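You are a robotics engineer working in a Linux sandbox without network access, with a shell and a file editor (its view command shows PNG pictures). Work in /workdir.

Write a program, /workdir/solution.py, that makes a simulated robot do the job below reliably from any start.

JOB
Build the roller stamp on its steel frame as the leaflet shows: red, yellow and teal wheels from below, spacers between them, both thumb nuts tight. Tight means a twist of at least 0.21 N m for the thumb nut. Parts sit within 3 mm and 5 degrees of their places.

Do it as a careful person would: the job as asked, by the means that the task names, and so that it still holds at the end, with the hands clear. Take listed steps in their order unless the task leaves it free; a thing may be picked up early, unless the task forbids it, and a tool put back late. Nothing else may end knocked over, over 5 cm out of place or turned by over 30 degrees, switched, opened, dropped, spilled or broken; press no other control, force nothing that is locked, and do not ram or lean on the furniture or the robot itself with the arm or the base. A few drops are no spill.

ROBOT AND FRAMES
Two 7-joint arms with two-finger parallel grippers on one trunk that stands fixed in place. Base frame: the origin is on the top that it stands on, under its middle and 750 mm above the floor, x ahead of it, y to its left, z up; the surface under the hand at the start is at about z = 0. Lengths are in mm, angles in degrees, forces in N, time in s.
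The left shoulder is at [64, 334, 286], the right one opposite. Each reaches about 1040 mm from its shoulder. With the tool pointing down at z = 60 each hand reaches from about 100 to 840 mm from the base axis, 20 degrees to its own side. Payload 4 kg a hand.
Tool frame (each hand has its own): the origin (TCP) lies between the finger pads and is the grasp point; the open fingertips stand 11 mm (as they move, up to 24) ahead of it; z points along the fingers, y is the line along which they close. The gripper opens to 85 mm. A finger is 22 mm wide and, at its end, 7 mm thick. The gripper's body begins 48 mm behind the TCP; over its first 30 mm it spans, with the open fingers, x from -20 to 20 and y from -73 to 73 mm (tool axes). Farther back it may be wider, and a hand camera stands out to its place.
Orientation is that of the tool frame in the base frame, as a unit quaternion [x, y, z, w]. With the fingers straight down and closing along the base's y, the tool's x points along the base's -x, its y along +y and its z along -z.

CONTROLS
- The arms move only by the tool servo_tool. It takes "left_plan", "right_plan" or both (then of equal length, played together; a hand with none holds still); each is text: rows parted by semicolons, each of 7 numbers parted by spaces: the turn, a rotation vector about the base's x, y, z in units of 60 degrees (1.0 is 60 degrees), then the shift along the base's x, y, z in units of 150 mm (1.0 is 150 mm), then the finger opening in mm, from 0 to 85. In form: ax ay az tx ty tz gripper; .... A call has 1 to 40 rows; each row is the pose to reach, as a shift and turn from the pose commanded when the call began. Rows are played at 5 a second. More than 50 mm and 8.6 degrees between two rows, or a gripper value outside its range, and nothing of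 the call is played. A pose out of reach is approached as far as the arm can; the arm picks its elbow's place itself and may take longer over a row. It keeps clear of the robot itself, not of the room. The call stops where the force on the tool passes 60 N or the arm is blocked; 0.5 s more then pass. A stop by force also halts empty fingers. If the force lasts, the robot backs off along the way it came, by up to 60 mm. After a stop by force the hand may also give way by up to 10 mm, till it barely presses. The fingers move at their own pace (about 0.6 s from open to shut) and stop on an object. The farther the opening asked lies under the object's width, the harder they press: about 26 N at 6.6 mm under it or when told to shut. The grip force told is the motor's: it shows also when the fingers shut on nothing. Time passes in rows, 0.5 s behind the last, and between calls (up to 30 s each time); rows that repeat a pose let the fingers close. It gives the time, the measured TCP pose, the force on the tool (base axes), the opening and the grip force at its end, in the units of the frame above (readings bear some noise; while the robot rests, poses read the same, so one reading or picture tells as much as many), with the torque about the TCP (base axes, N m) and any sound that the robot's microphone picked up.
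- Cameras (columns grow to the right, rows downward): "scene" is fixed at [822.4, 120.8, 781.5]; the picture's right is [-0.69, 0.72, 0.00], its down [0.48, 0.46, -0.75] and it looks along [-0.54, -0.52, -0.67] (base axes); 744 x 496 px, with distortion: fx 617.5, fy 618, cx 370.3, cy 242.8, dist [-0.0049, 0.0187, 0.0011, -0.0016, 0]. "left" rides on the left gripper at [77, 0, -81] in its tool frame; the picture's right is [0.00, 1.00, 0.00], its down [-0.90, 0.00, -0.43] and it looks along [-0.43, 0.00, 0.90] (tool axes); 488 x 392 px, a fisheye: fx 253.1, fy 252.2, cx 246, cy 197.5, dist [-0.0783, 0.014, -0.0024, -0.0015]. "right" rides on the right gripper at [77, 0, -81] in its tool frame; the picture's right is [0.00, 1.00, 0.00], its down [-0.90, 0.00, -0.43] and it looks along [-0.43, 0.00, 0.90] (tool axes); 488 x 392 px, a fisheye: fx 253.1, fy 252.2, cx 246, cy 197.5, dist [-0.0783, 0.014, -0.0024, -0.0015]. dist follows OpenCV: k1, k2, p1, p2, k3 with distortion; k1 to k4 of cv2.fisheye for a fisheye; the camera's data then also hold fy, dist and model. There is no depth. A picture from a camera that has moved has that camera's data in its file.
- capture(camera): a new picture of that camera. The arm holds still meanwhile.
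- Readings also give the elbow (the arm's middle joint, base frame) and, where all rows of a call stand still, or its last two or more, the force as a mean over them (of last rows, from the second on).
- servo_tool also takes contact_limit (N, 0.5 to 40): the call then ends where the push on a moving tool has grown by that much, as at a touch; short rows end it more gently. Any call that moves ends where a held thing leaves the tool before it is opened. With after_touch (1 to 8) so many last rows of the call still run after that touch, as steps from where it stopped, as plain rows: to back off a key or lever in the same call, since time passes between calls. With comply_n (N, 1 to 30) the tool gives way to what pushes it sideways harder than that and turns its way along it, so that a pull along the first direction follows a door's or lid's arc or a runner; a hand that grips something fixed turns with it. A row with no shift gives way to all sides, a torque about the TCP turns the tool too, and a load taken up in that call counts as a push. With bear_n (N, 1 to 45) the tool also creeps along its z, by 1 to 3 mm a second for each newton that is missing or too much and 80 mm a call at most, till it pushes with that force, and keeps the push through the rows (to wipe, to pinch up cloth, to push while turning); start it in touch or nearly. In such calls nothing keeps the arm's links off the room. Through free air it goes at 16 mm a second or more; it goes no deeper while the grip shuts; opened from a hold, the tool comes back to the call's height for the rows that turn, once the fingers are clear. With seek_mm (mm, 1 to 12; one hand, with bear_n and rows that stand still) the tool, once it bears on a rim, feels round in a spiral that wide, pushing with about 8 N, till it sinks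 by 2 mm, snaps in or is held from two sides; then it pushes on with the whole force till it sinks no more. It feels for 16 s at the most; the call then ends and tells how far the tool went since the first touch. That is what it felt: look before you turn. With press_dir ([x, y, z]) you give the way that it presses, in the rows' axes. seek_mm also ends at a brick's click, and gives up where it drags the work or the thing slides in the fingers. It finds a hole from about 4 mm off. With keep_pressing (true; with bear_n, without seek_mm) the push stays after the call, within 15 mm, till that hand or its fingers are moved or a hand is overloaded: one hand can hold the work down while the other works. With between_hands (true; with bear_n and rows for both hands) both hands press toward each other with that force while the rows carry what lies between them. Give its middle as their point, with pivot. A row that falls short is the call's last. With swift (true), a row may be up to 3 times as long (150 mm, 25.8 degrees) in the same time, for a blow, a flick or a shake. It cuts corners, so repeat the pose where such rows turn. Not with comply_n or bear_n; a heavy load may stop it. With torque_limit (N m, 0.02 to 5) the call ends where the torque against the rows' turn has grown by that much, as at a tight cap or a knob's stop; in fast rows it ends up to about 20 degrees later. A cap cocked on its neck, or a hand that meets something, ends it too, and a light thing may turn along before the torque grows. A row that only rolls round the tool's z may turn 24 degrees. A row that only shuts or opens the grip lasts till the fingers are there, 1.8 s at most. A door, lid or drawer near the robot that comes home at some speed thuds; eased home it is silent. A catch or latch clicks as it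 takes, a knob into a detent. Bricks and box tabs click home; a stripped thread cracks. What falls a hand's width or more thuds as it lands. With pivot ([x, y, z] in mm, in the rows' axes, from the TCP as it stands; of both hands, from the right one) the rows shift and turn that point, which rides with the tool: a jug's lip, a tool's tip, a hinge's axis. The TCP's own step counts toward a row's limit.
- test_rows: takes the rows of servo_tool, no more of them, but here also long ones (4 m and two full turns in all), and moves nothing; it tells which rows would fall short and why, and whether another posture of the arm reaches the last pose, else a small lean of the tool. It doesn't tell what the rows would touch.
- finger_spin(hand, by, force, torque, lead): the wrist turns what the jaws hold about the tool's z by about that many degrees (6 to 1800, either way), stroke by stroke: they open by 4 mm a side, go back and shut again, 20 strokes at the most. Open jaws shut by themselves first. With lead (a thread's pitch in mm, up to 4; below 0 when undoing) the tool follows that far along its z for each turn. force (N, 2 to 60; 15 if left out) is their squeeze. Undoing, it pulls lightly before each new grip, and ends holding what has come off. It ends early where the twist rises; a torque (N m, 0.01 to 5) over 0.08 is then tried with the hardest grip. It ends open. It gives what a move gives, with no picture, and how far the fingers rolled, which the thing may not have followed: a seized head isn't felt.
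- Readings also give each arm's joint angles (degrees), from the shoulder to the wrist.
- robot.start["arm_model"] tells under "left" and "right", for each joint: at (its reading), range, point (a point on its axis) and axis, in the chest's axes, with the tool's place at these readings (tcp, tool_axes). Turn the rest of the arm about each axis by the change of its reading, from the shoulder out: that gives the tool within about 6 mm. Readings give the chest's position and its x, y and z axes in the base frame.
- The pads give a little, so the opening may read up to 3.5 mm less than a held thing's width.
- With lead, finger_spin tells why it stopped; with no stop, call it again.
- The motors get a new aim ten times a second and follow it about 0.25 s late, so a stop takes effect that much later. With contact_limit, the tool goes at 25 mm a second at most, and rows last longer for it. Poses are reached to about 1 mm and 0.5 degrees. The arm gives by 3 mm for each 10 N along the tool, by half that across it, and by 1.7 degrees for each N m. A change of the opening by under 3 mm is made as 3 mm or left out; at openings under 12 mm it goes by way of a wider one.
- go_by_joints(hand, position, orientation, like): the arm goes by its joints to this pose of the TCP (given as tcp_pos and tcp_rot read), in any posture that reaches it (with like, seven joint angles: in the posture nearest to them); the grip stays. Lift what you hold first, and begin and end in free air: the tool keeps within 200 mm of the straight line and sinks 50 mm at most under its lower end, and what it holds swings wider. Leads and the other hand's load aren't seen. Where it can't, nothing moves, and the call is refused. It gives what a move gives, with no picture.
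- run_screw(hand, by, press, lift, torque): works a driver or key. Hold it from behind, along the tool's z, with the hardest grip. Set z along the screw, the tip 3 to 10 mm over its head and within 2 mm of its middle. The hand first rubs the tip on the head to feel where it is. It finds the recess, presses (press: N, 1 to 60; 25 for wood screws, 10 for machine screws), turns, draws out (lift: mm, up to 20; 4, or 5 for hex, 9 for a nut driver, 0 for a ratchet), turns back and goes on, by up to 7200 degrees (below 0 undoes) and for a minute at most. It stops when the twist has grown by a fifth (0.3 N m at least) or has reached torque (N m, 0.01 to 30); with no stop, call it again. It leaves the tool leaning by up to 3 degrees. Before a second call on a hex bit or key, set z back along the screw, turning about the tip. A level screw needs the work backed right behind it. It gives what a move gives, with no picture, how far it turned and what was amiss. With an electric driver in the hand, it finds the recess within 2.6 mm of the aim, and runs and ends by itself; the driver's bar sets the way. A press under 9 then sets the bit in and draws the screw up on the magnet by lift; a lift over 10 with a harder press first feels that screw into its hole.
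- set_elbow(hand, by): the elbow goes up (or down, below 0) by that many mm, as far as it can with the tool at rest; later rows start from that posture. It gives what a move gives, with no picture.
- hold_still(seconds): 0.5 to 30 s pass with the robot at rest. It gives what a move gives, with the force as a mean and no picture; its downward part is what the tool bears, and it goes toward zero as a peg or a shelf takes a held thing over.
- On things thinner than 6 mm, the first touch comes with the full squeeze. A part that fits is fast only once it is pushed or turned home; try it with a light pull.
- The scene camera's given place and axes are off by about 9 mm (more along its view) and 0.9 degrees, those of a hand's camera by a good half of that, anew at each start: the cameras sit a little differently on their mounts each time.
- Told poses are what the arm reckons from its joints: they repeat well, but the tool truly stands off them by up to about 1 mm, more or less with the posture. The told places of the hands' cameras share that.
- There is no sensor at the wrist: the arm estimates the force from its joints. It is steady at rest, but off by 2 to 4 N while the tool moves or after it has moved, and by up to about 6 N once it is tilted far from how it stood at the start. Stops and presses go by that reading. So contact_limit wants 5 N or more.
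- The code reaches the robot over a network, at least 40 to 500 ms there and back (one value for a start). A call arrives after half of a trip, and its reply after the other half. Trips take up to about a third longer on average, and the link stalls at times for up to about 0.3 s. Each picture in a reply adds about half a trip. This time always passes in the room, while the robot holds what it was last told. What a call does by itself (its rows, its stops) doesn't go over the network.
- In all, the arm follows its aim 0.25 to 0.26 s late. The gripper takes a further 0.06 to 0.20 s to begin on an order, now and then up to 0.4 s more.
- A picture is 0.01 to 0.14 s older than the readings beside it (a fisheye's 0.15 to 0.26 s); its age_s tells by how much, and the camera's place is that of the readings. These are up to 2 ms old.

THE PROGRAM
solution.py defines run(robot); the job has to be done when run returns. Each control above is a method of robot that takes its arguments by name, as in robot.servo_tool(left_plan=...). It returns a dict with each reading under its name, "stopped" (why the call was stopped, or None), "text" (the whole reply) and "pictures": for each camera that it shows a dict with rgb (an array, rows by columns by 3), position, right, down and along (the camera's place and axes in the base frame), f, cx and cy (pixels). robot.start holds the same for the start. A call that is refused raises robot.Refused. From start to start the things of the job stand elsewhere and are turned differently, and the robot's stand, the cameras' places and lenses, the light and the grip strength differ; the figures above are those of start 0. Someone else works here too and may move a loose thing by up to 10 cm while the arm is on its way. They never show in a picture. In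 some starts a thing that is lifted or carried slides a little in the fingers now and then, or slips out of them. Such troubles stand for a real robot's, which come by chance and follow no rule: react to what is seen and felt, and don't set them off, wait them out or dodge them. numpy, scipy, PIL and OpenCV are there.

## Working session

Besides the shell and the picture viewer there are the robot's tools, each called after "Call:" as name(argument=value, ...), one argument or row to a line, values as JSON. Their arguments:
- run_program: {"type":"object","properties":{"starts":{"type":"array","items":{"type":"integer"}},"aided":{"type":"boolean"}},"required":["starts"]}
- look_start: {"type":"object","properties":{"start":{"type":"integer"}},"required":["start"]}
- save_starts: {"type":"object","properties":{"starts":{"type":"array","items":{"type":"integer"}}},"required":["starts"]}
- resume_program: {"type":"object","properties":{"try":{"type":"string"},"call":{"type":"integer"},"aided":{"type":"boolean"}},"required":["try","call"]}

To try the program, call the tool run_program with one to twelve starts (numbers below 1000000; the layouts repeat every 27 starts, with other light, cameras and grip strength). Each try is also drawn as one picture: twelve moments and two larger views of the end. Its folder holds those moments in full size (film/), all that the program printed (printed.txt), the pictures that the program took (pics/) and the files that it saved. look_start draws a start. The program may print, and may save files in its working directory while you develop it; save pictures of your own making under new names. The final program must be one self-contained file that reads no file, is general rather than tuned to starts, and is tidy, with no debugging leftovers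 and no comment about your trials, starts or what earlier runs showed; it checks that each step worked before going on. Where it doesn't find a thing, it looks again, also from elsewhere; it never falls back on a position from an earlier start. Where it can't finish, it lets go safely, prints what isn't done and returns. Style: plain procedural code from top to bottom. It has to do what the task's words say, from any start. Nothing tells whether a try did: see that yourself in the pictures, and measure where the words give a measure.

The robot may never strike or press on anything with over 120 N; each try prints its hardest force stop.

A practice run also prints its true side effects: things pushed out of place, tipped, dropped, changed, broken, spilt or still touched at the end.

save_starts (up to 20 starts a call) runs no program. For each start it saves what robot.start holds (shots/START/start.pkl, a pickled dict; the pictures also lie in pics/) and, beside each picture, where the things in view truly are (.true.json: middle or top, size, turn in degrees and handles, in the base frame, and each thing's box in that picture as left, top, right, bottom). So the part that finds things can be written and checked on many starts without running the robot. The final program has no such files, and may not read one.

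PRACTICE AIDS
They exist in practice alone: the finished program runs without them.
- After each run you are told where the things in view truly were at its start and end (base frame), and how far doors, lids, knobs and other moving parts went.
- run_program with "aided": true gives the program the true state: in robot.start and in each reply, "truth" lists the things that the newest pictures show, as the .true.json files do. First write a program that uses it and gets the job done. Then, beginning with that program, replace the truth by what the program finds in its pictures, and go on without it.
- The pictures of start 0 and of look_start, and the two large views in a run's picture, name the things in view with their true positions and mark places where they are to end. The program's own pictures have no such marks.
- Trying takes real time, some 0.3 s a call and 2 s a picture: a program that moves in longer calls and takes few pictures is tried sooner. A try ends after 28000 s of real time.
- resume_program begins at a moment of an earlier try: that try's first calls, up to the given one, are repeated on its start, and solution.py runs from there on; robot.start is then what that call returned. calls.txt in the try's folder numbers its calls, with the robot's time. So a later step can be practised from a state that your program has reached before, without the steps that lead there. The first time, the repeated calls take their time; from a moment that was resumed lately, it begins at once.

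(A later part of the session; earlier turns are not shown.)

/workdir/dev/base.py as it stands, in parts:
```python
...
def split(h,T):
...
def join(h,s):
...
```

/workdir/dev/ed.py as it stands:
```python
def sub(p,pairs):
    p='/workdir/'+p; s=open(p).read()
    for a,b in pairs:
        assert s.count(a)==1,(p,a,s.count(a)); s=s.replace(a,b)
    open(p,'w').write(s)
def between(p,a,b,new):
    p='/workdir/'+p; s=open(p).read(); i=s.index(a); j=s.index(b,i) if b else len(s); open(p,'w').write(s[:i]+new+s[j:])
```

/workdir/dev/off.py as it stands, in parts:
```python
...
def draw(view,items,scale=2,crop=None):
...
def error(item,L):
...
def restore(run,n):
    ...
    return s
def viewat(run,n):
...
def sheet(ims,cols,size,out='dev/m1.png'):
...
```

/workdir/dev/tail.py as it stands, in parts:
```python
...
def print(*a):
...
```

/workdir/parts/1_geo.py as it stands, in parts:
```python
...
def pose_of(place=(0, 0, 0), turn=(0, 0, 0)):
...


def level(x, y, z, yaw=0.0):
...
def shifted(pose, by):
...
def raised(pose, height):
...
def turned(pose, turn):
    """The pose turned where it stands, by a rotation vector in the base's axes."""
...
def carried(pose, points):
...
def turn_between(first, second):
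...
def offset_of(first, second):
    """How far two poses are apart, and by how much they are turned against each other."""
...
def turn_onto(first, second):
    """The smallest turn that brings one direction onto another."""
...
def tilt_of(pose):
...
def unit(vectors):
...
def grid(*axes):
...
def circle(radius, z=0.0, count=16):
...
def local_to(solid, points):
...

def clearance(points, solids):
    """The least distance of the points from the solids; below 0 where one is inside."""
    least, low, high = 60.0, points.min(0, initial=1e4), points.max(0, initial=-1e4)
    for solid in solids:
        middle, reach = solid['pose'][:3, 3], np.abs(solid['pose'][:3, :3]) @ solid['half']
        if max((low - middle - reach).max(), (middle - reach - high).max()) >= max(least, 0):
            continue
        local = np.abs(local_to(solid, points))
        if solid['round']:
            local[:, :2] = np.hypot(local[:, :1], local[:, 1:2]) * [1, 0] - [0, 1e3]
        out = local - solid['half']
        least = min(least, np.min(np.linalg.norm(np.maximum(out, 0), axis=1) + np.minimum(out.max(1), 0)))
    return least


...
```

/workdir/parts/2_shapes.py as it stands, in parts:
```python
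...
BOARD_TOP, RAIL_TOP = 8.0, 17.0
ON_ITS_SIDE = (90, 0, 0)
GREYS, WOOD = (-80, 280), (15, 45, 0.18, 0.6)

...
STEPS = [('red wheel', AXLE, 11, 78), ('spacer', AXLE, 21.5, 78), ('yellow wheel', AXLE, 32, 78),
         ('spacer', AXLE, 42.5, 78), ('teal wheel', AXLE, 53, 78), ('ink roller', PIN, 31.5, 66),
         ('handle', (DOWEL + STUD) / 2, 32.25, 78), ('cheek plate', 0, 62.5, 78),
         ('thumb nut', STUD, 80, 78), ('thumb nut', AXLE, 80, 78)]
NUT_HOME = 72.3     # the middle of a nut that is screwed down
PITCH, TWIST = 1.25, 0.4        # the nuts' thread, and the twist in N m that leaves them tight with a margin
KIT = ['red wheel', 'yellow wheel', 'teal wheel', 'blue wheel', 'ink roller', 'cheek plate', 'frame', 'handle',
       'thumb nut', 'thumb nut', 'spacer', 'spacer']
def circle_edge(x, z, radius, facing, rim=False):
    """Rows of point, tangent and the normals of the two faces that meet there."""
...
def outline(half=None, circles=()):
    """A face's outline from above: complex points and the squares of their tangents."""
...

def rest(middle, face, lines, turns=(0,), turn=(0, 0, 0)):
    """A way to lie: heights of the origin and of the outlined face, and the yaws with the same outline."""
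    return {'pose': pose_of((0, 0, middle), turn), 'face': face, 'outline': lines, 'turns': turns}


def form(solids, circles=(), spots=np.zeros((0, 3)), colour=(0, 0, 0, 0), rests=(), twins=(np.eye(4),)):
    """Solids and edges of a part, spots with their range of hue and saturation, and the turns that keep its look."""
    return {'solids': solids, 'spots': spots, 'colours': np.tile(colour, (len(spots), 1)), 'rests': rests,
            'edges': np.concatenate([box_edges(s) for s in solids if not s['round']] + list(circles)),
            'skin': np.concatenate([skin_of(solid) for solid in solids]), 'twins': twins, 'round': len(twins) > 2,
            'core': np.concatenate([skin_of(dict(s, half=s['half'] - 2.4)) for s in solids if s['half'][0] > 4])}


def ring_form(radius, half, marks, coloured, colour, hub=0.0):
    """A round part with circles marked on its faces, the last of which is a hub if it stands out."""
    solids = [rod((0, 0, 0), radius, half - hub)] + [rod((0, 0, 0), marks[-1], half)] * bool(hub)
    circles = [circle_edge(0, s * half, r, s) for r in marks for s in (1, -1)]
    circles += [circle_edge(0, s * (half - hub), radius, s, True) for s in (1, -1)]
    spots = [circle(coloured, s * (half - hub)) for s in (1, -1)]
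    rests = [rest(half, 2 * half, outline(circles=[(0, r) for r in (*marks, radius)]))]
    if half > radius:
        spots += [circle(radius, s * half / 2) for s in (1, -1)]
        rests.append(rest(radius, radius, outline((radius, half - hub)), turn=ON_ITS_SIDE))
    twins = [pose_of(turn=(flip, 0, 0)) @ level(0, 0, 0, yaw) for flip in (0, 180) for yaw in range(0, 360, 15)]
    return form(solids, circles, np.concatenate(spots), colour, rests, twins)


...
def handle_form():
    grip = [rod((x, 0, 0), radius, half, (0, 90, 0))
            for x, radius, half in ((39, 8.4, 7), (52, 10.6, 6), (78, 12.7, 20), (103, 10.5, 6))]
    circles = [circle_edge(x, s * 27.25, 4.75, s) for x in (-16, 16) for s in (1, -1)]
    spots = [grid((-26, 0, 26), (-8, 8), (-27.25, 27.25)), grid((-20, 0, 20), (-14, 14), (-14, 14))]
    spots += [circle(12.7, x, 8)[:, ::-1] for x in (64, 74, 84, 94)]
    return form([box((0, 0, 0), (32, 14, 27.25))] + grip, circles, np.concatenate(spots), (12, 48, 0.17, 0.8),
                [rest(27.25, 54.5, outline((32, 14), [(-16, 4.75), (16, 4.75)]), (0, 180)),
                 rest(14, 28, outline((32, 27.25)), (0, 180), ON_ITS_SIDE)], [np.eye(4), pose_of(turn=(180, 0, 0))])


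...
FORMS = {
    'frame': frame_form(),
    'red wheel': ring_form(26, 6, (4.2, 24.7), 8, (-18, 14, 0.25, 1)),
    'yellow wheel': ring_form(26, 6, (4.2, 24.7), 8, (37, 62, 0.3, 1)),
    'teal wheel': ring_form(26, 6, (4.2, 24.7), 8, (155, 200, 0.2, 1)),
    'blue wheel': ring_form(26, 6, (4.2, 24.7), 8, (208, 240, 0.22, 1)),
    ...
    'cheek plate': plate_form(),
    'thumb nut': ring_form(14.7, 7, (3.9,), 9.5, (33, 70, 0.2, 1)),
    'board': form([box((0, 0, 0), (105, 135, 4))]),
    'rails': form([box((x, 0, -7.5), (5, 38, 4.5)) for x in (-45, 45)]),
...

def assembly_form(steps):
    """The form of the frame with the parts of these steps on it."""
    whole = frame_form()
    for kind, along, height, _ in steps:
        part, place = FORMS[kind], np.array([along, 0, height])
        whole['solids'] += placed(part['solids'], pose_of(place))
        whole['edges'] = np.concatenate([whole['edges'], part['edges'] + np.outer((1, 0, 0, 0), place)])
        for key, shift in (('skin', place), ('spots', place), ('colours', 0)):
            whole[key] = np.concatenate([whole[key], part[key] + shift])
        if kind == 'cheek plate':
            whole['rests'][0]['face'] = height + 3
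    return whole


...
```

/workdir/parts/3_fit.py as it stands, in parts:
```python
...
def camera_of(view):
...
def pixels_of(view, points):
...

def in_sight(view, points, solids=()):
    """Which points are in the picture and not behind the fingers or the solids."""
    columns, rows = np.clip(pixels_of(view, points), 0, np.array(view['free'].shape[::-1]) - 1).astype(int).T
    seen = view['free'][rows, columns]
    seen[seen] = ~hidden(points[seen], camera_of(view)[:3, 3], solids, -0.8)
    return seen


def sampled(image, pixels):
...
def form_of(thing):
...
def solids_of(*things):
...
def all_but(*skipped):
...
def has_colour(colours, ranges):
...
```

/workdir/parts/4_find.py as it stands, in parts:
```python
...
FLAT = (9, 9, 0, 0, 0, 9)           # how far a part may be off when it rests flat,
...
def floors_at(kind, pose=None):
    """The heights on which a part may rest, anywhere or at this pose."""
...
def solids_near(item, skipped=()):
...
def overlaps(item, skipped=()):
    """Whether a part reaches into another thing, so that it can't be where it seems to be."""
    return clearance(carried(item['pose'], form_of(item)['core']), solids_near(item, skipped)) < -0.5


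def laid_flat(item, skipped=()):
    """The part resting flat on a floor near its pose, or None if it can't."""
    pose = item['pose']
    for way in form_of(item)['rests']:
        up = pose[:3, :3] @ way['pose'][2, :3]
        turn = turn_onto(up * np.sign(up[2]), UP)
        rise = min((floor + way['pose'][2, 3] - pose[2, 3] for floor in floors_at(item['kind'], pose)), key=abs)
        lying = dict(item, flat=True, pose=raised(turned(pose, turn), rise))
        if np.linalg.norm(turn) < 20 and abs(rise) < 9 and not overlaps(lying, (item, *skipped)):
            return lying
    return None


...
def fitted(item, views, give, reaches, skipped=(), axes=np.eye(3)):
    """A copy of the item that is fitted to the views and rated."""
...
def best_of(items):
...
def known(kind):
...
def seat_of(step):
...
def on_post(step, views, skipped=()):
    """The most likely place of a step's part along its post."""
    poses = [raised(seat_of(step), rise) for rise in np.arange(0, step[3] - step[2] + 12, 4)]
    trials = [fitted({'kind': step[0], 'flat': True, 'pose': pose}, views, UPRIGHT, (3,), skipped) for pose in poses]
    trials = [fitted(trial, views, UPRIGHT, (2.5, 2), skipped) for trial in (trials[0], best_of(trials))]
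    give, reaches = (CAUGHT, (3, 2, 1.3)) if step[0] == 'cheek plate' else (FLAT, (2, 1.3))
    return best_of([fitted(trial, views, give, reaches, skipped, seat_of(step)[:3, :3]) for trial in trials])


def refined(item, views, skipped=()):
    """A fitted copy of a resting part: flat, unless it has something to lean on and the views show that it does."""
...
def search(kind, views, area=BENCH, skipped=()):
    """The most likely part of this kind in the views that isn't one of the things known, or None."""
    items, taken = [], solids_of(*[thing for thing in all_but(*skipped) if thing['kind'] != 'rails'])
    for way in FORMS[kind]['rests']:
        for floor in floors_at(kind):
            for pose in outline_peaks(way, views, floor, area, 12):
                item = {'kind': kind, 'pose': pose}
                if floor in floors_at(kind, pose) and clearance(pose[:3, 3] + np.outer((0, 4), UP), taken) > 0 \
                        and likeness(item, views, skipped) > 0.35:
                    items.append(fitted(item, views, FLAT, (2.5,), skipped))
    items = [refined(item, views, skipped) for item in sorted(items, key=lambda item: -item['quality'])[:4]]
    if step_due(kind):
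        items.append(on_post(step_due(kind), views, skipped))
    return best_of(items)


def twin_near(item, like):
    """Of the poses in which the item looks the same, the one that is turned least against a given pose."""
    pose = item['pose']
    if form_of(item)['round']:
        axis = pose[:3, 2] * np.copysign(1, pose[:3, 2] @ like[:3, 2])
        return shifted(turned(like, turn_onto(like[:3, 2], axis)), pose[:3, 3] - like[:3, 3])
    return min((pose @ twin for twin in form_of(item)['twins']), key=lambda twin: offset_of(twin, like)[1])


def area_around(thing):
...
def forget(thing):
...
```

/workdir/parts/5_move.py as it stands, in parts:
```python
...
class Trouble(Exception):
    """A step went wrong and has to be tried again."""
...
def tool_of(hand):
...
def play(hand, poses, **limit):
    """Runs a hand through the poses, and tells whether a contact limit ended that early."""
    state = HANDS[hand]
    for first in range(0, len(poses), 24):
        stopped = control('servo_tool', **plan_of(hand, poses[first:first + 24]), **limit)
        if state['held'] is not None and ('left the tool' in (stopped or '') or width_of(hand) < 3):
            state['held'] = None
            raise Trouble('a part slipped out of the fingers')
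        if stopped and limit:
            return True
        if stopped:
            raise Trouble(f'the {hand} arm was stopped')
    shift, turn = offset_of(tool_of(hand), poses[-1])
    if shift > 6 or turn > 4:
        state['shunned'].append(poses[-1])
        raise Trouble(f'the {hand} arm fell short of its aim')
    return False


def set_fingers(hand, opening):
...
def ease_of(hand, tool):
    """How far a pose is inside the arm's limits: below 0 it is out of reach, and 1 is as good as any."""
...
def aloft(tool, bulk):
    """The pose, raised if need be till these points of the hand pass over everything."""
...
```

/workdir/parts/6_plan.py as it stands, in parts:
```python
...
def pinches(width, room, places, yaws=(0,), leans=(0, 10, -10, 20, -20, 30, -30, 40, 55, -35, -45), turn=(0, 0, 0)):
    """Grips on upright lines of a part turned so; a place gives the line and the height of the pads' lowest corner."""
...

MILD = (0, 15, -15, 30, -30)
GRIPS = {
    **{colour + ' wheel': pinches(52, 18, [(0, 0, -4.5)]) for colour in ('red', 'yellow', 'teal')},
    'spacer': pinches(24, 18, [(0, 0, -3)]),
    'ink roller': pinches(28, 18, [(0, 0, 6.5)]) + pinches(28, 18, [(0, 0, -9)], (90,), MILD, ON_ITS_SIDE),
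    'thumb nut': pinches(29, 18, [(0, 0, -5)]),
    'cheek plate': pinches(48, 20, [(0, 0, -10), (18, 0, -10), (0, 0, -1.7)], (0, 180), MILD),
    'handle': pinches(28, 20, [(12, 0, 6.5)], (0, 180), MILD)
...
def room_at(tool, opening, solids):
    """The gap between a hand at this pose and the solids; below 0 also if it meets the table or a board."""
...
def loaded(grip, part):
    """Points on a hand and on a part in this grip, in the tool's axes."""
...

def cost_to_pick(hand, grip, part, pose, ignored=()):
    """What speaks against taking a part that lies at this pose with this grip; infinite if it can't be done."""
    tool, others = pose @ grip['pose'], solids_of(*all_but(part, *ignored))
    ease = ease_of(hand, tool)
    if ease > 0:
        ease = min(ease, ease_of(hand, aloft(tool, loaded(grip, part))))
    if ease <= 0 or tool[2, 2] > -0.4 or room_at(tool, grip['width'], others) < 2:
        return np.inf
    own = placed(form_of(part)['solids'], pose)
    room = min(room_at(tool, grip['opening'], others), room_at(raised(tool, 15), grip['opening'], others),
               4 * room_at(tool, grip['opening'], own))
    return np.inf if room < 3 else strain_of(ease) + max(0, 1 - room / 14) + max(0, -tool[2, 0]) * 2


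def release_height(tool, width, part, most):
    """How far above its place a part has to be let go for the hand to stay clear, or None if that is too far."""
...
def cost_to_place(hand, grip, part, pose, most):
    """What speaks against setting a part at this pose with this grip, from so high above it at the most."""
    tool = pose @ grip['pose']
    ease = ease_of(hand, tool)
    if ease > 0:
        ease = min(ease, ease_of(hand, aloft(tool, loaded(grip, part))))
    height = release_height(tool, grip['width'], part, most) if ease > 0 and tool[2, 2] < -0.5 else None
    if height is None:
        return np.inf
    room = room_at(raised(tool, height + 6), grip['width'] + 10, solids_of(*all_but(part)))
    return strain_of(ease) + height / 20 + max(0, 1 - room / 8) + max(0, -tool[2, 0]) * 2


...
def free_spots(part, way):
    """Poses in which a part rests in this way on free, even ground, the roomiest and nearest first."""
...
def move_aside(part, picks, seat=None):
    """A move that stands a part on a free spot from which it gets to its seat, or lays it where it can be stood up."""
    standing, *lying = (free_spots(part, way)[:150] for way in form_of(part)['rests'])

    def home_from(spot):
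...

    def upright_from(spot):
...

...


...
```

View /workdir/dev/m1.png

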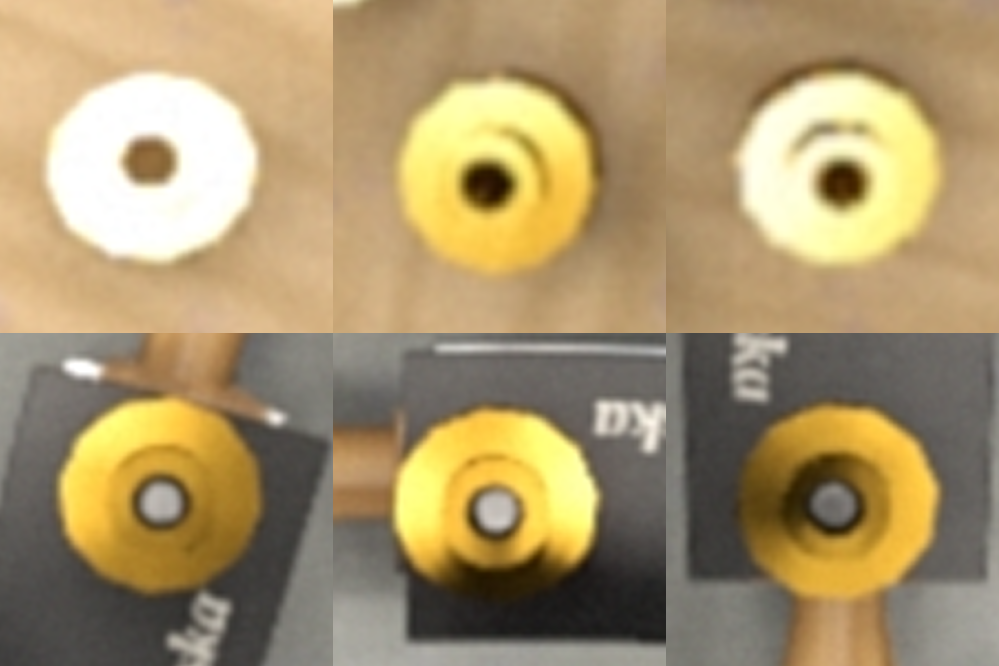

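```bash
cd /workdir && mkdir -p dev/old/parts_027 && cp parts/*.py dev/old/parts_027/ && python3 - <<'E'
exec(open('/workdir/dev/ed.py').read())
sub('parts/2_shapes.py',[
("ON_ITS_SIDE = (90, 0, 0)\n","ON_ITS_SIDE, UPSIDE_DOWN = (90, 0, 0), (180, 0, 0)\n"),
("PITCH, TWIST = 1.25, 0.4        # the nuts' thread, and the twist in N m that leaves them tight with a margin\n",
 "PITCH = 1.25        # of the nuts' thread\n"),
("""def rest(middle, face, lines, turns=(0,), turn=(0, 0, 0)):""","""def rest(middle, face=None, lines=None, turns=(0,), turn=(0, 0, 0)):"""),
("""        rests.append(rest(radius, radius, outline((radius, half - hub)), turn=ON_ITS_SIDE))
    twins = [pose_of(turn=(flip, 0, 0)) @ level(0, 0, 0, yaw) for flip in (0, 180) for yaw in range(0, 360, 15)]
    return form(solids, circles, np.concatenate(spots), colour, rests, twins)
""","""    rests.append(rest(radius, radius, outline((radius, half - hub)) if half > radius else None, turn=ON_ITS_SIDE))
    twins = SPINS + [pose_of(turn=UPSIDE_DOWN) @ spin for spin in SPINS]
    return form(solids, circles, np.concatenate(spots), colour, rests, twins)


def nut_form():
    \"\"\"A thumb nut: its head, and under it the collar in which the thread begins.\"\"\"
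    circles = [circle_edge(0, *edge) for edge in ((7, 14.7, 1, True), (-2, 14.7, -1, True), (-7, 8, -1, True),
                                                  (7, 3.9, 1), (-7, 3.9, -1))]
    rests = [rest(7, 14, outline(circles=[(0, 3.9), (0, 14.7)])), rest(14.7, turn=ON_ITS_SIDE),
             rest(7, 9, outline(circles=[(0, 14.7)]), turn=UPSIDE_DOWN)]
    return form([rod((0, 0, 2.5), 14.7, 4.5), rod((0, 0, -4.5), 8, 2.5)], circles,
                np.concatenate([circle(9.5, 7), circle(11.5, -2)]), (33, 70, 0.2, 1), rests, SPINS)
"""),
("    'thumb nut': ring_form(14.7, 7, (3.9,), 9.5, (33, 70, 0.2, 1)),\n","    'thumb nut': nut_form(),\n"),
("[np.eye(4), pose_of(turn=(180, 0, 0))])","[np.eye(4), pose_of(turn=UPSIDE_DOWN)])"),
("GREYS, WOOD =","SPINS = [level(0, 0, 0, yaw) for yaw in range(0, 360, 15)]\nGREYS, WOOD ="),
("""    \"\"\"A way to lie: heights of the origin and of the outlined face, and the yaws with the same outline.\"\"\"""",
 """    \"\"\"A way to lie: heights of the origin and of a face with a clear outline, and the yaws with the same outline.\"\"\""""),
])
sub('parts/4_find.py',[
("""    return clearance(carried(item['pose'], form_of(item)['core']), solids_near(item, skipped)) < -0.5""",
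"""    bulky = [solid for solid in solids_near(item, skipped) if solid['half'][0] > 4]
    return clearance(carried(item['pose'], form_of(item)['core']), bulky) < -0.5"""),
("""    return best_of([fitted(trial, views, give, reaches, skipped, seat_of(step)[:3, :3]) for trial in trials])
""","""    best = best_of([fitted(trial, views, give, reaches, skipped, seat_of(step)[:3, :3]) for trial in trials])
    if step[0] == 'thumb nut' and step[2] > NUT_HOME:       # upside down, a nut slides past the thread
        sunk = dict(best, pose=raised(seat_of(step), NUT_HOME - step[2]) @ pose_of(turn=UPSIDE_DOWN))
        return best_of([fitted(sunk, views, FLAT, (2, 1.3), skipped)] + [best] * int(best['pose'][2, 3] > step[2] - 4))
    return best
"""),
("""        for floor in floors_at(kind):
            for pose in outline_peaks""","""        for floor in floors_at(kind) if way['outline'] else ():
            for pose in outline_peaks"""),
("""    pose = item['pose']
    if form_of(item)['round']:
        axis = pose[:3, 2] * np.copysign(1, pose[:3, 2] @ like[:3, 2])
        return shifted(turned(like, turn_onto(like[:3, 2], axis)), pose[:3, 3] - like[:3, 3])
    return min((pose @ twin for twin in form_of(item)['twins']), key=lambda twin: offset_of(twin, like)[1])
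""","""    pose = min((item['pose'] @ twin for twin in form_of(item)['twins']), key=lambda twin: offset_of(twin, like)[1])
    return pose @ level(0, 0, 0, form_of(item)['round'] * (turn_between(pose, like) @ pose[:3, 2]))
"""),
])
sub('parts/5_move.py',[
("""    shift, turn = offset_of(tool_of(hand), poses[-1])
    if shift > 6 or turn > 4:
        state['shunned'].append(poses[-1])
        raise Trouble(f'the {hand} arm fell short of its aim')
    return False
""","""    shift, turn = offset_of(tool_of(hand), poses[-1])
    short = shift > 6 or turn > 4
    if short and not limit:
        state['shunned'].append(poses[-1])
        raise Trouble(f'the {hand} arm fell short of its aim')
    return short
"""),
("and tells whether a contact limit ended that early.","and tells whether a touch ended that early where a limit is given."),
])
sub('parts/6_plan.py',[
("""MILD = (0, 15, -15, 30, -30)
GRIPS = {
    **{colour + ' wheel': pinches(52, 18, [(0, 0, -4.5)]) for colour in ('red', 'yellow', 'teal')},
    'spacer': pinches(24, 18, [(0, 0, -3)]),
""","""def ring_pinches(width, thickness, height):
    \"\"\"Grips across a ring that lies flat or stands on its edge, and on the faces of one that stands.\"\"\"
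    return pinches(width, 18, [(0, 0, height)]) + pinches(width, 18, [(0, 0, -8)], (90, 270), MILD, ON_ITS_SIDE) \\
        + pinches(thickness, 18, [(0, 0, max(-6, width / 2 - 20))], (0, 180), MILD, ON_ITS_SIDE)


MILD = (0, 15, -15, 30, -30)
GRIPS = {
    **{colour + ' wheel': ring_pinches(52, 12, -4.5) for colour in ('red', 'yellow', 'teal')},
    'spacer': ring_pinches(24, 9, -3),
"""),
("""    'thumb nut': pinches(29, 18, [(0, 0, -5)]),
""","""    'thumb nut': ring_pinches(29, 14, -5) + pinches(29, 18, [(0, 0, -5.5)], turn=UPSIDE_DOWN),
"""),
("""    tool, others = pose @ grip['pose'], solids_of(*all_but(part, *ignored))
    ease = ease_of(hand, tool)
    if ease > 0:
        ease = min(ease, ease_of(hand, aloft(tool, loaded(grip, part))))
    if ease <= 0 or tool[2, 2] > -0.4 or room_at(tool, grip['width'], others) < 2:
        return np.inf
    own =""","""    tool = pose @ grip['pose']
    ease, others = ease_with(hand, grip, part, tool), solids_of(*all_but(part, *ignored))
    if ease <= 0 or room_at(tool, grip['width'], others) < 2:
        return np.inf
    own ="""),
("""def cost_to_pick(""","""def ease_with(hand, grip, part, tool):
    \"\"\"The arm's ease at this pose and with the part lifted from there; the fingers have to point down enough.\"\"\"
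    ease = ease_of(hand, tool) if tool[2, 2] < -0.45 else 0
    return min(ease, ease_of(hand, aloft(tool, loaded(grip, part)))) if ease > 0 else 0


def cost_to_pick("""),
("""    ease = ease_of(hand, tool)
    if ease > 0:
        ease = min(ease, ease_of(hand, aloft(tool, loaded(grip, part))))
    height = release_height(tool, grip['width'], part, most) if ease > 0 and tool[2, 2] < -0.5 else None
""","""    ease = ease_with(hand, grip, part, tool)
    height = release_height(tool, grip['width'], part, most) if ease > 0 else None
"""),
("""    standing, *lying = (free_spots(part, way)[:150] for way in form_of(part)['rests'])
""","""    standing, *lying = (free_spots(part, way)[:150] for way in form_of(part)['rests'][:2])
"""),
])
E
cat > dev/t15.py <<'E'
exec(open('/workdir/dev/off.py').read())
# upright vs flipped nut
def test(run,ns,xy,tag):
    run='runs/'+run; restore(run,ns[-1]); views=[viewat(run,n) for n in ns]
    nut=min(known('thumb nut'),key=lambda t:np.linalg.norm(t['pose'][:2,3]-xy)); p=level(*nut['pose'][:2,3],15)
    q=[refined(dict(nut,pose=p@pose_of(turn=t)),views,(nut,)) for t in ((0,0,0),UPSIDE_DOWN)]
    s=search('thumb nut',views,area_around(nut),(nut,))
    print(tag,ns,'up %.2f down %.2f'%(q[0]['quality'],q[1]['quality']),'search', s['pose'][2,2].round(), round(s['quality'],2))
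for ns in ((371,373,375),(380,),(385,)): test('027_start45',ns,(288,-103),'FLIPPED')
import re
for r in sorted(glob.glob('runs/027_*')):
    for l in open(r+'/log.txt'):
        m=re.match(r' *(\d+) +\d+ +follow True 1 thumb nut \[ *(\S+) +(\S+) +(\S+) *\]',l)
        if m and float(m.group(4))<16: test(r[5:],(int(m.group(1)),),(float(m.group(2)),float(m.group(3))),r[-2:]+l[-8:-1])
run='runs/027_start45'
for ns in ((400,402),(408,410,412)):
    restore(run,ns[0]); views=[viewat(run,n) for n in ns]; nut=min(known('thumb nut'),key=lambda t:abs(t['pose'][1,3]+284)); t=on_post(STEPS[8],views,(nut,)); print(t['pose'][:3,3],t['pose'][2,2],t['quality'])
E
python3 dev/t15.py
```

```text
FLIPPED (371, 373, 375) up 0.70 down 0.46 search 1.0 0.7
FLIPPED (380,) up 0.50 down 0.76 search -1.0 0.76
FLIPPED (385,) up 0.34 down 0.67 search -1.0 0.67
31ilt 0/0 (312,) up 0.72 down 0.39 search 1.0 0.72
31ilt 0/0 (315,) up 0.75 down 0.28 search 1.0 0.75
31ilt 0/0 (338,) up 0.76 down 0.41 search 1.0 0.76
31ilt 0/0 (343,) up 0.69 down 0.30 search 1.0 0.69
37ilt 0/0 (306,) up 0.81 down 0.38 search 1.0 0.81
37ilt 0/0 (311,) up 0.76 down 0.27 search 1.0 0.76
37ilt 0/0 (333,) up 0.81 down 0.40 search 1.0 0.81
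37ilt 0/0 (338,) up 0.66 down 0.27 search 1.0 0.66
45ilt 0/0 (357,) up 0.76 down 0.39 search 1.0 0.76
45ilt 0/0 (362,) up 0.75 down 0.31 search 1.0 0.75
45t 0/180 (380,) up 0.50 down 0.76 search -1.0 0.76
45t 0/180 (385,) up 0.34 down 0.67 search -1.0 0.67
45ilt 0/0 (425,) up 0.75 down 0.38 search 1.0 0.75
45ilt 0/0 (430,) up 0.77 down 0.33 search 1.0 0.77
46ilt 0/0 (307,) up 0.72 down 0.38 search 1.0 0.72
46ilt 0/0 (312,) up 0.63 down 0.28 search 1.0 0.63
46ilt 0/0 (347,) up 0.77 down 0.40 search 1.0 0.77
46ilt 0/0 (350,) up 0.74 down 0.25 search 1.0 0.74
47ilt 0/0 (310,) up 0.80 down 0.40 search 1.0 0.8
47ilt 0/0 (312,) up 0.68 down 0.29 search 1.0 0.68
47ilt 0/0 (341,) up 0.83 down 0.38 search 1.0 0.83
47ilt 0/0 (344,) up 0.79 down 0.28 search 1.0 0.79
48ilt 0/0 (400,) up 0.82 down 0.41 search 1.0 0.82
48ilt 0/0 (405,) up 0.67 down 0.28 search 1.0 0.67
48ilt 0/0 (429,) up 0.84 down 0.43 search 1.0 0.84
48ilt 0/0 (433,) up 0.74 down 0.27 search 1.0 0.74
50ilt 0/0 (313,) up 0.87 down 0.44 search 1.0 0.87
50ilt 0/0 (318,) up 0.77 down 0.22 search 1.0 0.77
50ilt 0/0 (339,) up 0.84 down 0.42 search 1.0 0.84
50ilt 0/0 (344,) up 0.83 down 0.25 search 1.0 0.83
50ilt 0/0 (371,) up 0.81 down 0.39 search 1.0 0.81
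50ilt 0/0 (376,) up 0.70 down 0.28 search 1.0 0.7
51ilt 0/0 (302,) up 0.68 down 0.35 search 1.0 0.68
51ilt 0/0 (305,) up 0.75 down 0.28 search 1.0 0.75
51ilt 0/0 (330,) up 0.82 down 0.40 search 1.0 0.82
51ilt 0/0 (335,) up 0.70 down 0.28 search 1.0 0.7
52ilt 0/0 (396,) up 0.79 down 0.39 search 1.0 0.79
52ilt 0/0 (399,) up 0.61 down 0.22 search 1.0 0.61
52ilt 0/0 (421,) up 0.81 down 0.40 search 1.0 0.81
52ilt 0/0 (424,) up 0.68 down 0.23 search 1.0 0.68
52ilt 0/0 (446,) up 0.83 down 0.39 search 1.0 0.83
52ilt 0/0 (451,) up 0.72 down 0.26 search 1.0 0.73
53ilt 0/0 (380,) up 0.86 down 0.44 search 1.0 0.86
53ilt 0/0 (385,) up 0.81 down 0.32 search 1.0 0.81
53ilt 0/0 (419,) up 0.85 down 0.44 search 1.0 0.85
53ilt 0/0 (424,) up 0.78 down 0.31 search 1.0 0.78
53ilt 0/0 (445,) up 0.83 down 0.47 search 1.0 0.83
53ilt 0/0 (450,) up 0.75 down 0.28 search 1.0 0.75
[ 323.14 -284.35   72.3 ] -1.0 0.6589813320981652
[ 323.17 -283.55   72.3 ] -1.0 0.7619361682200614
```

```bash
cd /workdir && python3 - <<'E'
exec(open('/workdir/dev/ed.py').read())
sub('parts/4_find.py',[
("""def twin_near(item, like):""","""def clue_maps(view, shape, blur):
    \"\"\"For each pixel: whether it has a part's colour and shade, and the direction of its edge as a squared tangent.\"\"\"
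    image = view['image']
    shade = image.max(2) / np.median(image.max(2)[view['free']])
    colour = has_colour(image.reshape(-1, 3), shape['colours'][0]).reshape(shade.shape) \\
        & (shade > shape['shade'][0]) & (shade < shape['shade'][1])
    colour = np.where(view['free'], np.maximum(colour, 0.6 * (image.max(2) > 230)), 0.25)
    dx, dy = (cv2.Sobel(image, -1, k, 1 - k, ksize=1, scale=0.5) for k in (1, 0))
    weight = view['free'] / (np.sum(dx * dx + dy * dy, 2) + (0.035 * (np.linalg.norm(image, axis=2) + 40)) ** 2)
    maps = np.dstack([colour, weight * np.sum(dy * dy - dx * dx, 2), weight * -2 * np.sum(dx * dy, 2)])
    return cv2.GaussianBlur(maps.astype(np.float32), (0, 0), blur)


def rough_scores(places, turns, edges, body, views, maps):
    \"\"\"How well a part's edges and the points of its body suit the views, for many poses at once.\"\"\"
    turns = turns.as_matrix().transpose(0, 2, 1)
    points, tangents, *normals = (edges[:, k] @ turns for k in range(4))
    points, body, scores = points + places[:, None], body @ turns + places[:, None], 0
    for view, clues in zip(views, maps):
        sight, pixels = unit(camera_of(view)[:3, 3] - points), pixels_of(view, points)
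        shown = np.maximum(*(np.sum(sight * normal, 2) for normal in normals)) > 0.12
        along = (unit(pixels_of(view, points + tangents) - pixels) @ [1, 1j]) ** 2
        agree = np.real(sampled(clues, pixels)[..., 1:] @ [1, -1j] * along)
        colour = sampled(clues, pixels_of(view, body))[..., 0].mean(1)
        scores += (0.15 + np.sum(agree * shown, 1) / (shown.sum(1) + 3)) * (0.1 + colour)
    return scores


def search_tumbled(kind, views, area, skipped=()):
    \"\"\"The most likely part of this kind in any pose, as after a fall: random poses are bred toward the views.\"\"\"
    shape, random = FORMS[kind], np.random.default_rng(0)
    edges, body = random.permutation(shape['edges'])[:60], random.permutation(shape['core'])[:40]
    places = grid(*(np.arange(low, high, 5.0) for low, high in area.T), np.arange(4, 100, 5))
    votes, counts = np.zeros((2, len(places)))
    for view in views:
        seen = in_sight(view, places)
        votes[seen] += sampled(clue_maps(view, shape, 2), pixels_of(view, places[seen][:, None].reshape(1, -1, 3)).transpose(1, 0, 2))[:, 0, 0]
        counts += seen
    return votes / (counts + 0.5), places


def twin_near(item, like):"""),
])
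E
git -C /workdir status 2>/dev/null | head -1; cp dev/old/parts_027/4_find.py /tmp/4.py; python3 - <<'E'
import cv2,numpy as np
im=np.zeros((100,100,3),np.float32)
for shp in ((40000,1,2),(30000,60,2),(1,40000,2)):
    try: cv2.remap(im,np.zeros(shp,np.float32),None,cv2.INTER_LINEAR); print(shp,'ok')
    except Exception as e: print(shp,'fail')
E
```

```text
(40000, 1, 2) fail
(30000, 60, 2) ok
(1, 40000, 2) fail
```

```bash
cd /workdir && python3 - <<'E'
exec(open('/workdir/dev/ed.py').read())
between('parts/4_find.py','def clue_maps(','def twin_near(','''def clue_map(view, shape, blur):
    """For each pixel, whether it has a part's colour and shade, and its edge's direction as a squared tangent."""
    image, bright = view['image'], view['image'].max(2)
    shade = bright / np.median(bright[view['free']])
    colour = has_colour(image.reshape(-1, 3), shape['colours'][0]).reshape(shade.shape)
    colour = np.maximum(colour & (shade > shape['shade'][0]) & (shade < shape['shade'][1]), 0.4 * (bright > 230))
    dx, dy = (cv2.Sobel(image, -1, k, 1 - k, ksize=1, scale=0.5) for k in (1, 0))
    weight = view['free'] / (np.sum(dx * dx + dy * dy, 2) + (0.035 * (np.linalg.norm(image, axis=2) + 40)) ** 2)
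    clues = np.dstack([colour * view['free'], weight * np.sum(dy * dy - dx * dx, 2), weight * -2 * np.sum(dx * dy, 2)])
    return cv2.GaussianBlur(clues.astype(np.float32), (0, 0), blur)


def rough_scores(places, turns, edges, body, views, maps):
    """How well some edges of a part and points of its body suit the views, for many poses at once."""
    turns = turns.as_matrix().transpose(0, 2, 1)
    points, tangents, *normals = (edges[:, k] @ turns for k in range(4))
    points, body, scores = points + places[:, None], body @ turns + places[:, None], 0
    for view, clues in zip(views, maps):
        sight, pixels = unit(camera_of(view)[:3, 3] - points), pixels_of(view, points)
        shown = np.maximum(*(np.sum(sight * normal, 2) for normal in normals)) > 0.12
        along = (unit(pixels_of(view, points + tangents) - pixels) @ [1, 1j]) ** 2
        agree = np.real(nearest(clues, pixels)[..., 1:] @ [1, -1j] * along)
        colour = nearest(clues, pixels_of(view, body))[..., 0].mean(1)
        scores += np.sqrt(np.maximum(0.1 + np.sum(agree * shown, 1) / (shown.sum(1) + 3), 0) * (0.05 + colour))
    return scores


def likely_places(shape, views, area, taken):
    """Free places that have a part's colour from all sides."""
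    places = grid(*(np.arange(low, high, 5.0) for low, high in area.T), np.arange(4, 100, 5))
    votes = counts = 0
    for view in views:
        pixels = pixels_of(view, places)
        votes += nearest(clue_map(view, shape, 2), pixels)[:, 0]
        counts += nearest(view['free'], pixels)
    share = votes / (counts + 0.5)
    places = places[share > 0.65 * share.max(initial=0)]
    return places[distances(places, taken) > 0]


def search_tumbled(kind, views, area, skipped=()):
    """The most likely part of this kind in any pose, as after a fall: random poses are bred toward the views."""
    shape, random, taken = FORMS[kind], np.random.default_rng(0), solids_of(*all_but(*skipped))
    edges, body = random.permutation(shape['edges'])[:60], random.permutation(shape['core'])[:40]
    places = likely_places(shape, views, area, taken)
    if len(places) == 0:
        return None
    places, turns = random.choice(places, 1200), Rotation.from_quat(random.normal(size=(1200, 4)))
    size = np.abs(shape['skin']).max()
    for step in np.geomspace(0.5 * size, 1.2, 16):
        maps, count = [clue_map(view, shape, np.clip(step / 2, 1, 4)) for view in views], len(places)
        parents, wild = np.tile(np.arange(count), 12), random.normal(size=(2, 12 * count, 3)) * step / 2
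        wild[:, :count] = 0
        places, turns = places[parents] + wild[0], Rotation.from_rotvec(2 * wild[1] / size) * turns[parents]
        scores = rough_scores(places, turns, edges, body, views, maps) * (distances(places, taken) > -1)
        best = scores.reshape(12, count).argmax(0) * count + np.arange(count)
        best = best[np.argsort(-scores[best])[:int(0.75 * count)]]
        places, turns = places[best], turns[best]
    items = [{'kind': kind, 'pose': pose_of(*pose)} for pose in zip(places, turns.as_rotvec(degrees=True))]
    return best_of([refined(item, views, skipped) for item in items])


''')
sub('parts/3_fit.py',[
("""def in_sight(view, points, solids=()):""","""def nearest(image, pixels):
    columns, rows = np.moveaxis(np.clip(pixels + 0.5, 0, np.array(image.shape[1::-1]) - 1).astype(int), -1, 0)
    return image[rows, columns]


def in_sight(view, points, solids=()):"""),
("""    columns, rows = np.clip(pixels_of(view, points), 0, np.array(view['free'].shape[::-1]) - 1).astype(int).T
    seen = view['free'][rows, columns]
""","""    seen = nearest(view['free'], pixels_of(view, points))
""")])
sub('parts/1_geo.py',[
("""def clearance(points, solids):
    \"\"\"The least distance of the points from the solids; below 0 where one is inside.\"\"\"
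    least, low, high = 60.0, points.min(0, initial=1e4), points.max(0, initial=-1e4)
    for solid in solids:
        middle, reach = solid['pose'][:3, 3], np.abs(solid['pose'][:3, :3]) @ solid['half']
        if max((low - middle - reach).max(), (middle - reach - high).max()) >= max(least, 0):
            continue
        local = np.abs(local_to(solid, points))
        if solid['round']:
            local[:, :2] = np.hypot(local[:, :1], local[:, 1:2]) * [1, 0] - [0, 1e3]
        out = local - solid['half']
        least = min(least, np.min(np.linalg.norm(np.maximum(out, 0), axis=1) + np.minimum(out.max(1), 0)))
    return least
""","""def distances(points, solids):
    \"\"\"The distance of each point from the solids; below 0 where it is inside one.\"\"\"
    least = np.full(len(points), 60.0)
    for solid in solids:
        local = np.abs(local_to(solid, points))
        if solid['round']:
            local[:, :2] = np.hypot(local[:, :1], local[:, 1:2]) * [1, 0] - [0, 1e3]
        out = local - solid['half']
        least = np.minimum(least, np.linalg.norm(np.maximum(out, 0), axis=1) + np.minimum(out.max(1), 0))
    return least


def clearance(points, solids):
    \"\"\"The least of these distances.\"\"\"
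    least, low, high = 60.0, points.min(0, initial=1e4), points.max(0, initial=-1e4)
    for solid in solids:
        middle, reach = solid['pose'][:3, 3], np.abs(solid['pose'][:3, :3]) @ solid['half']
        if max((low - middle - reach).max(), (middle - reach - high).max()) < max(least, 0):
            least = min(least, distances(points, [solid]).min())
    return least
""")])
sub('parts/2_shapes.py',[
("rests=(), twins=(np.eye(4),)):","rests=(), twins=(np.eye(4),)):"),
("""            'core': np""","""            'shade': (0, 99), 'core': np"""),
("""def assembly_form(steps):""","""FORMS['spacer']['shade'], FORMS['cheek plate']['shade'] = (1.12, 99), (0, 0.8)      # brightness against the table's


def assembly_form(steps):"""),
("}\n\n\nFORMS['spacer']","}\nFORMS['spacer']"),
])
E
cat > dev/t16.py <<'E'
exec(open('/workdir/dev/off.py').read())
# dev/t16.py RUN:n:kind ...   general search on the three views up to capture n
ims=[]
for a in sys.argv[1:]:
    run,n,kind=a.split(':'); run='runs/'+run; n=int(n)
    caps=[int(l.split()[0]) for l in open(run+'/calls.txt') if l.split()[-1]=='capture']; ns=[c for c in caps if c<=n][-3:]
    s=restore(run,ns[-1]); views=[viewat(run,c) for c in ns]
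    centre=np.mean([camera_of(v)[:3,3] for v in views],0)
    lost=min(known(kind),key=lambda t:np.linalg.norm(t['pose'][:2,3]-centre[:2]),default=None)
    if lost is not None: forget(lost)
    t=time.time(); it=search_tumbled(kind,views,area_around({'pose':pose_of(centre)})); t=time.time()-t
    e=error(it,s['reply']['truth']) if it else None
    print(a,'%.1fs'%t, it and (it['pose'][:3,3],'tilt %.0f q %.2f m %.2f'%(tilt_of(it['pose']),it['quality'],it['match']),it['flat']),e)
    if it: ims+=[draw(v,[it],3,330) for v in views]
sheet(ims,6 if len(ims)>3 else 3,330 if len(ims)<=3 else 220)
E
python3 dev/t16.py "027_start27:76:red wheel" "027_start45:375:thumb nut" "027_start45:352:cheek plate"; grep -n "missing" runs/027_start53/log.txt runs/027_start52/log.txt runs/027_start48/log.txt| grep -v SURVEY
```

```text
027_start27:76:red wheel 3.9s (array([ 309.92, -372.19,   28.26]), 'tilt 89 q 0.79 m 0.68', False) [-0.08  0.81 -2.74  0.   -1.38]
027_start45:375:thumb nut 3.8s (array([ 203.82, -103.18,    6.01]), 'tilt 74 q 0.12 m 0.11', False) [-86.18  -1.18  -8.99   0.    73.8 ]
027_start45:352:cheek plate 3.9s (array([ 445.61, -244.86,  -14.6 ]), 'tilt 58 q 0.59 m 0.51', False) [ 121.61   97.14  -76.6  -177.51   56.99]
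runs/027_start53/log.txt:57: 136   266   missing []
runs/027_start53/log.txt:84: 191   369   missing []
runs/027_start53/log.txt:155: 341   638   missing []
runs/027_start53/log.txt:195: 440   810   missing []
runs/027_start52/log.txt:39:  95   188   missing []
runs/027_start52/log.txt:97: 229   388   missing []
runs/027_start52/log.txt:195: 441   694   missing []
runs/027_start48/log.txt:52:  51   135   missing []
runs/027_start48/log.txt:97:  90   218   missing []
```

```bash
cd /workdir && grep -h -B40 "left the tool" runs/02[3-7]_*/log.txt | python3 -c "
import sys,re
last=''
for l in sys.stdin:
    w=l.split()
    if len(w)<3: continue
    if w[2]=='TAKE': kind=' '.join(w[3:5]); tk=None; last='TAKE'
    elif w[2]=='took': tk=float(w[1]); last='took'
    elif w[2] in('grip','PUT','worked','thread'): last=w[2]
    elif 'left the tool' in l: print(kind, 'after',last, (float(w[1])-tk) if tk else '', re.search(r'\} (\[[^]]*\])',l).group(1), re.search(r'row \d+',l).group(0))
"
```

```text
cheek plate after grip 4.0 [371.5, -337.0, 126.1] row 3
ink roller after took 0.0 [343.8, -516.7, 152.8] row 16
cheek plate after TAKE  [178.7, -93.2, 109.6] row 5
thumb nut after TAKE  [289.2, -119.0, 121.4] row 6
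handle right after TAKE  [282.9, 32.7, 154.0] row 6
ink roller after TAKE  [301.8, -592.8, 152.5] row 6
frame left after TAKE  [172.5, -330.6, 141.9] row 4
handle left after TAKE  [306.6, -210.9, 153.7] row 6
frame left after TAKE  [220.6, -359.5, 166.0] row 6
red wheel after took 0.0 [292.1, -489.7, 117.7] row 5
red wheel after took 0.0 [292.7, -444.3, 118.5] row 9
red wheel after grip 6.0 [314.6, -402.1, 118.8] row 4
thumb nut after TAKE  [333.3, -139.1, 122.3] row 6
handle right after PUT 0.0 [221.9, -74.0, 128.0] row 15
frame left after TAKE  [208.3, -384.2, 167.4] row 6
thumb nut after took 0.0 [346.6, -329.0, 121.3] row 7
spacer right after TAKE  [334.8, -640.6, 108.2] row 5
thumb nut after TAKE  [341.7, -56.4, 103.7] row 5
yellow wheel after TAKE  [159.6, -647.5, 118.8] row 6
spacer right after took 0.0 [348.7, -585.1, 122.2] row 3
cheek plate after took 0.0 [290.1, -183.6, 117.4] row 5
thumb nut after TAKE  [333.6, -40.0, 104.7] row 5
```

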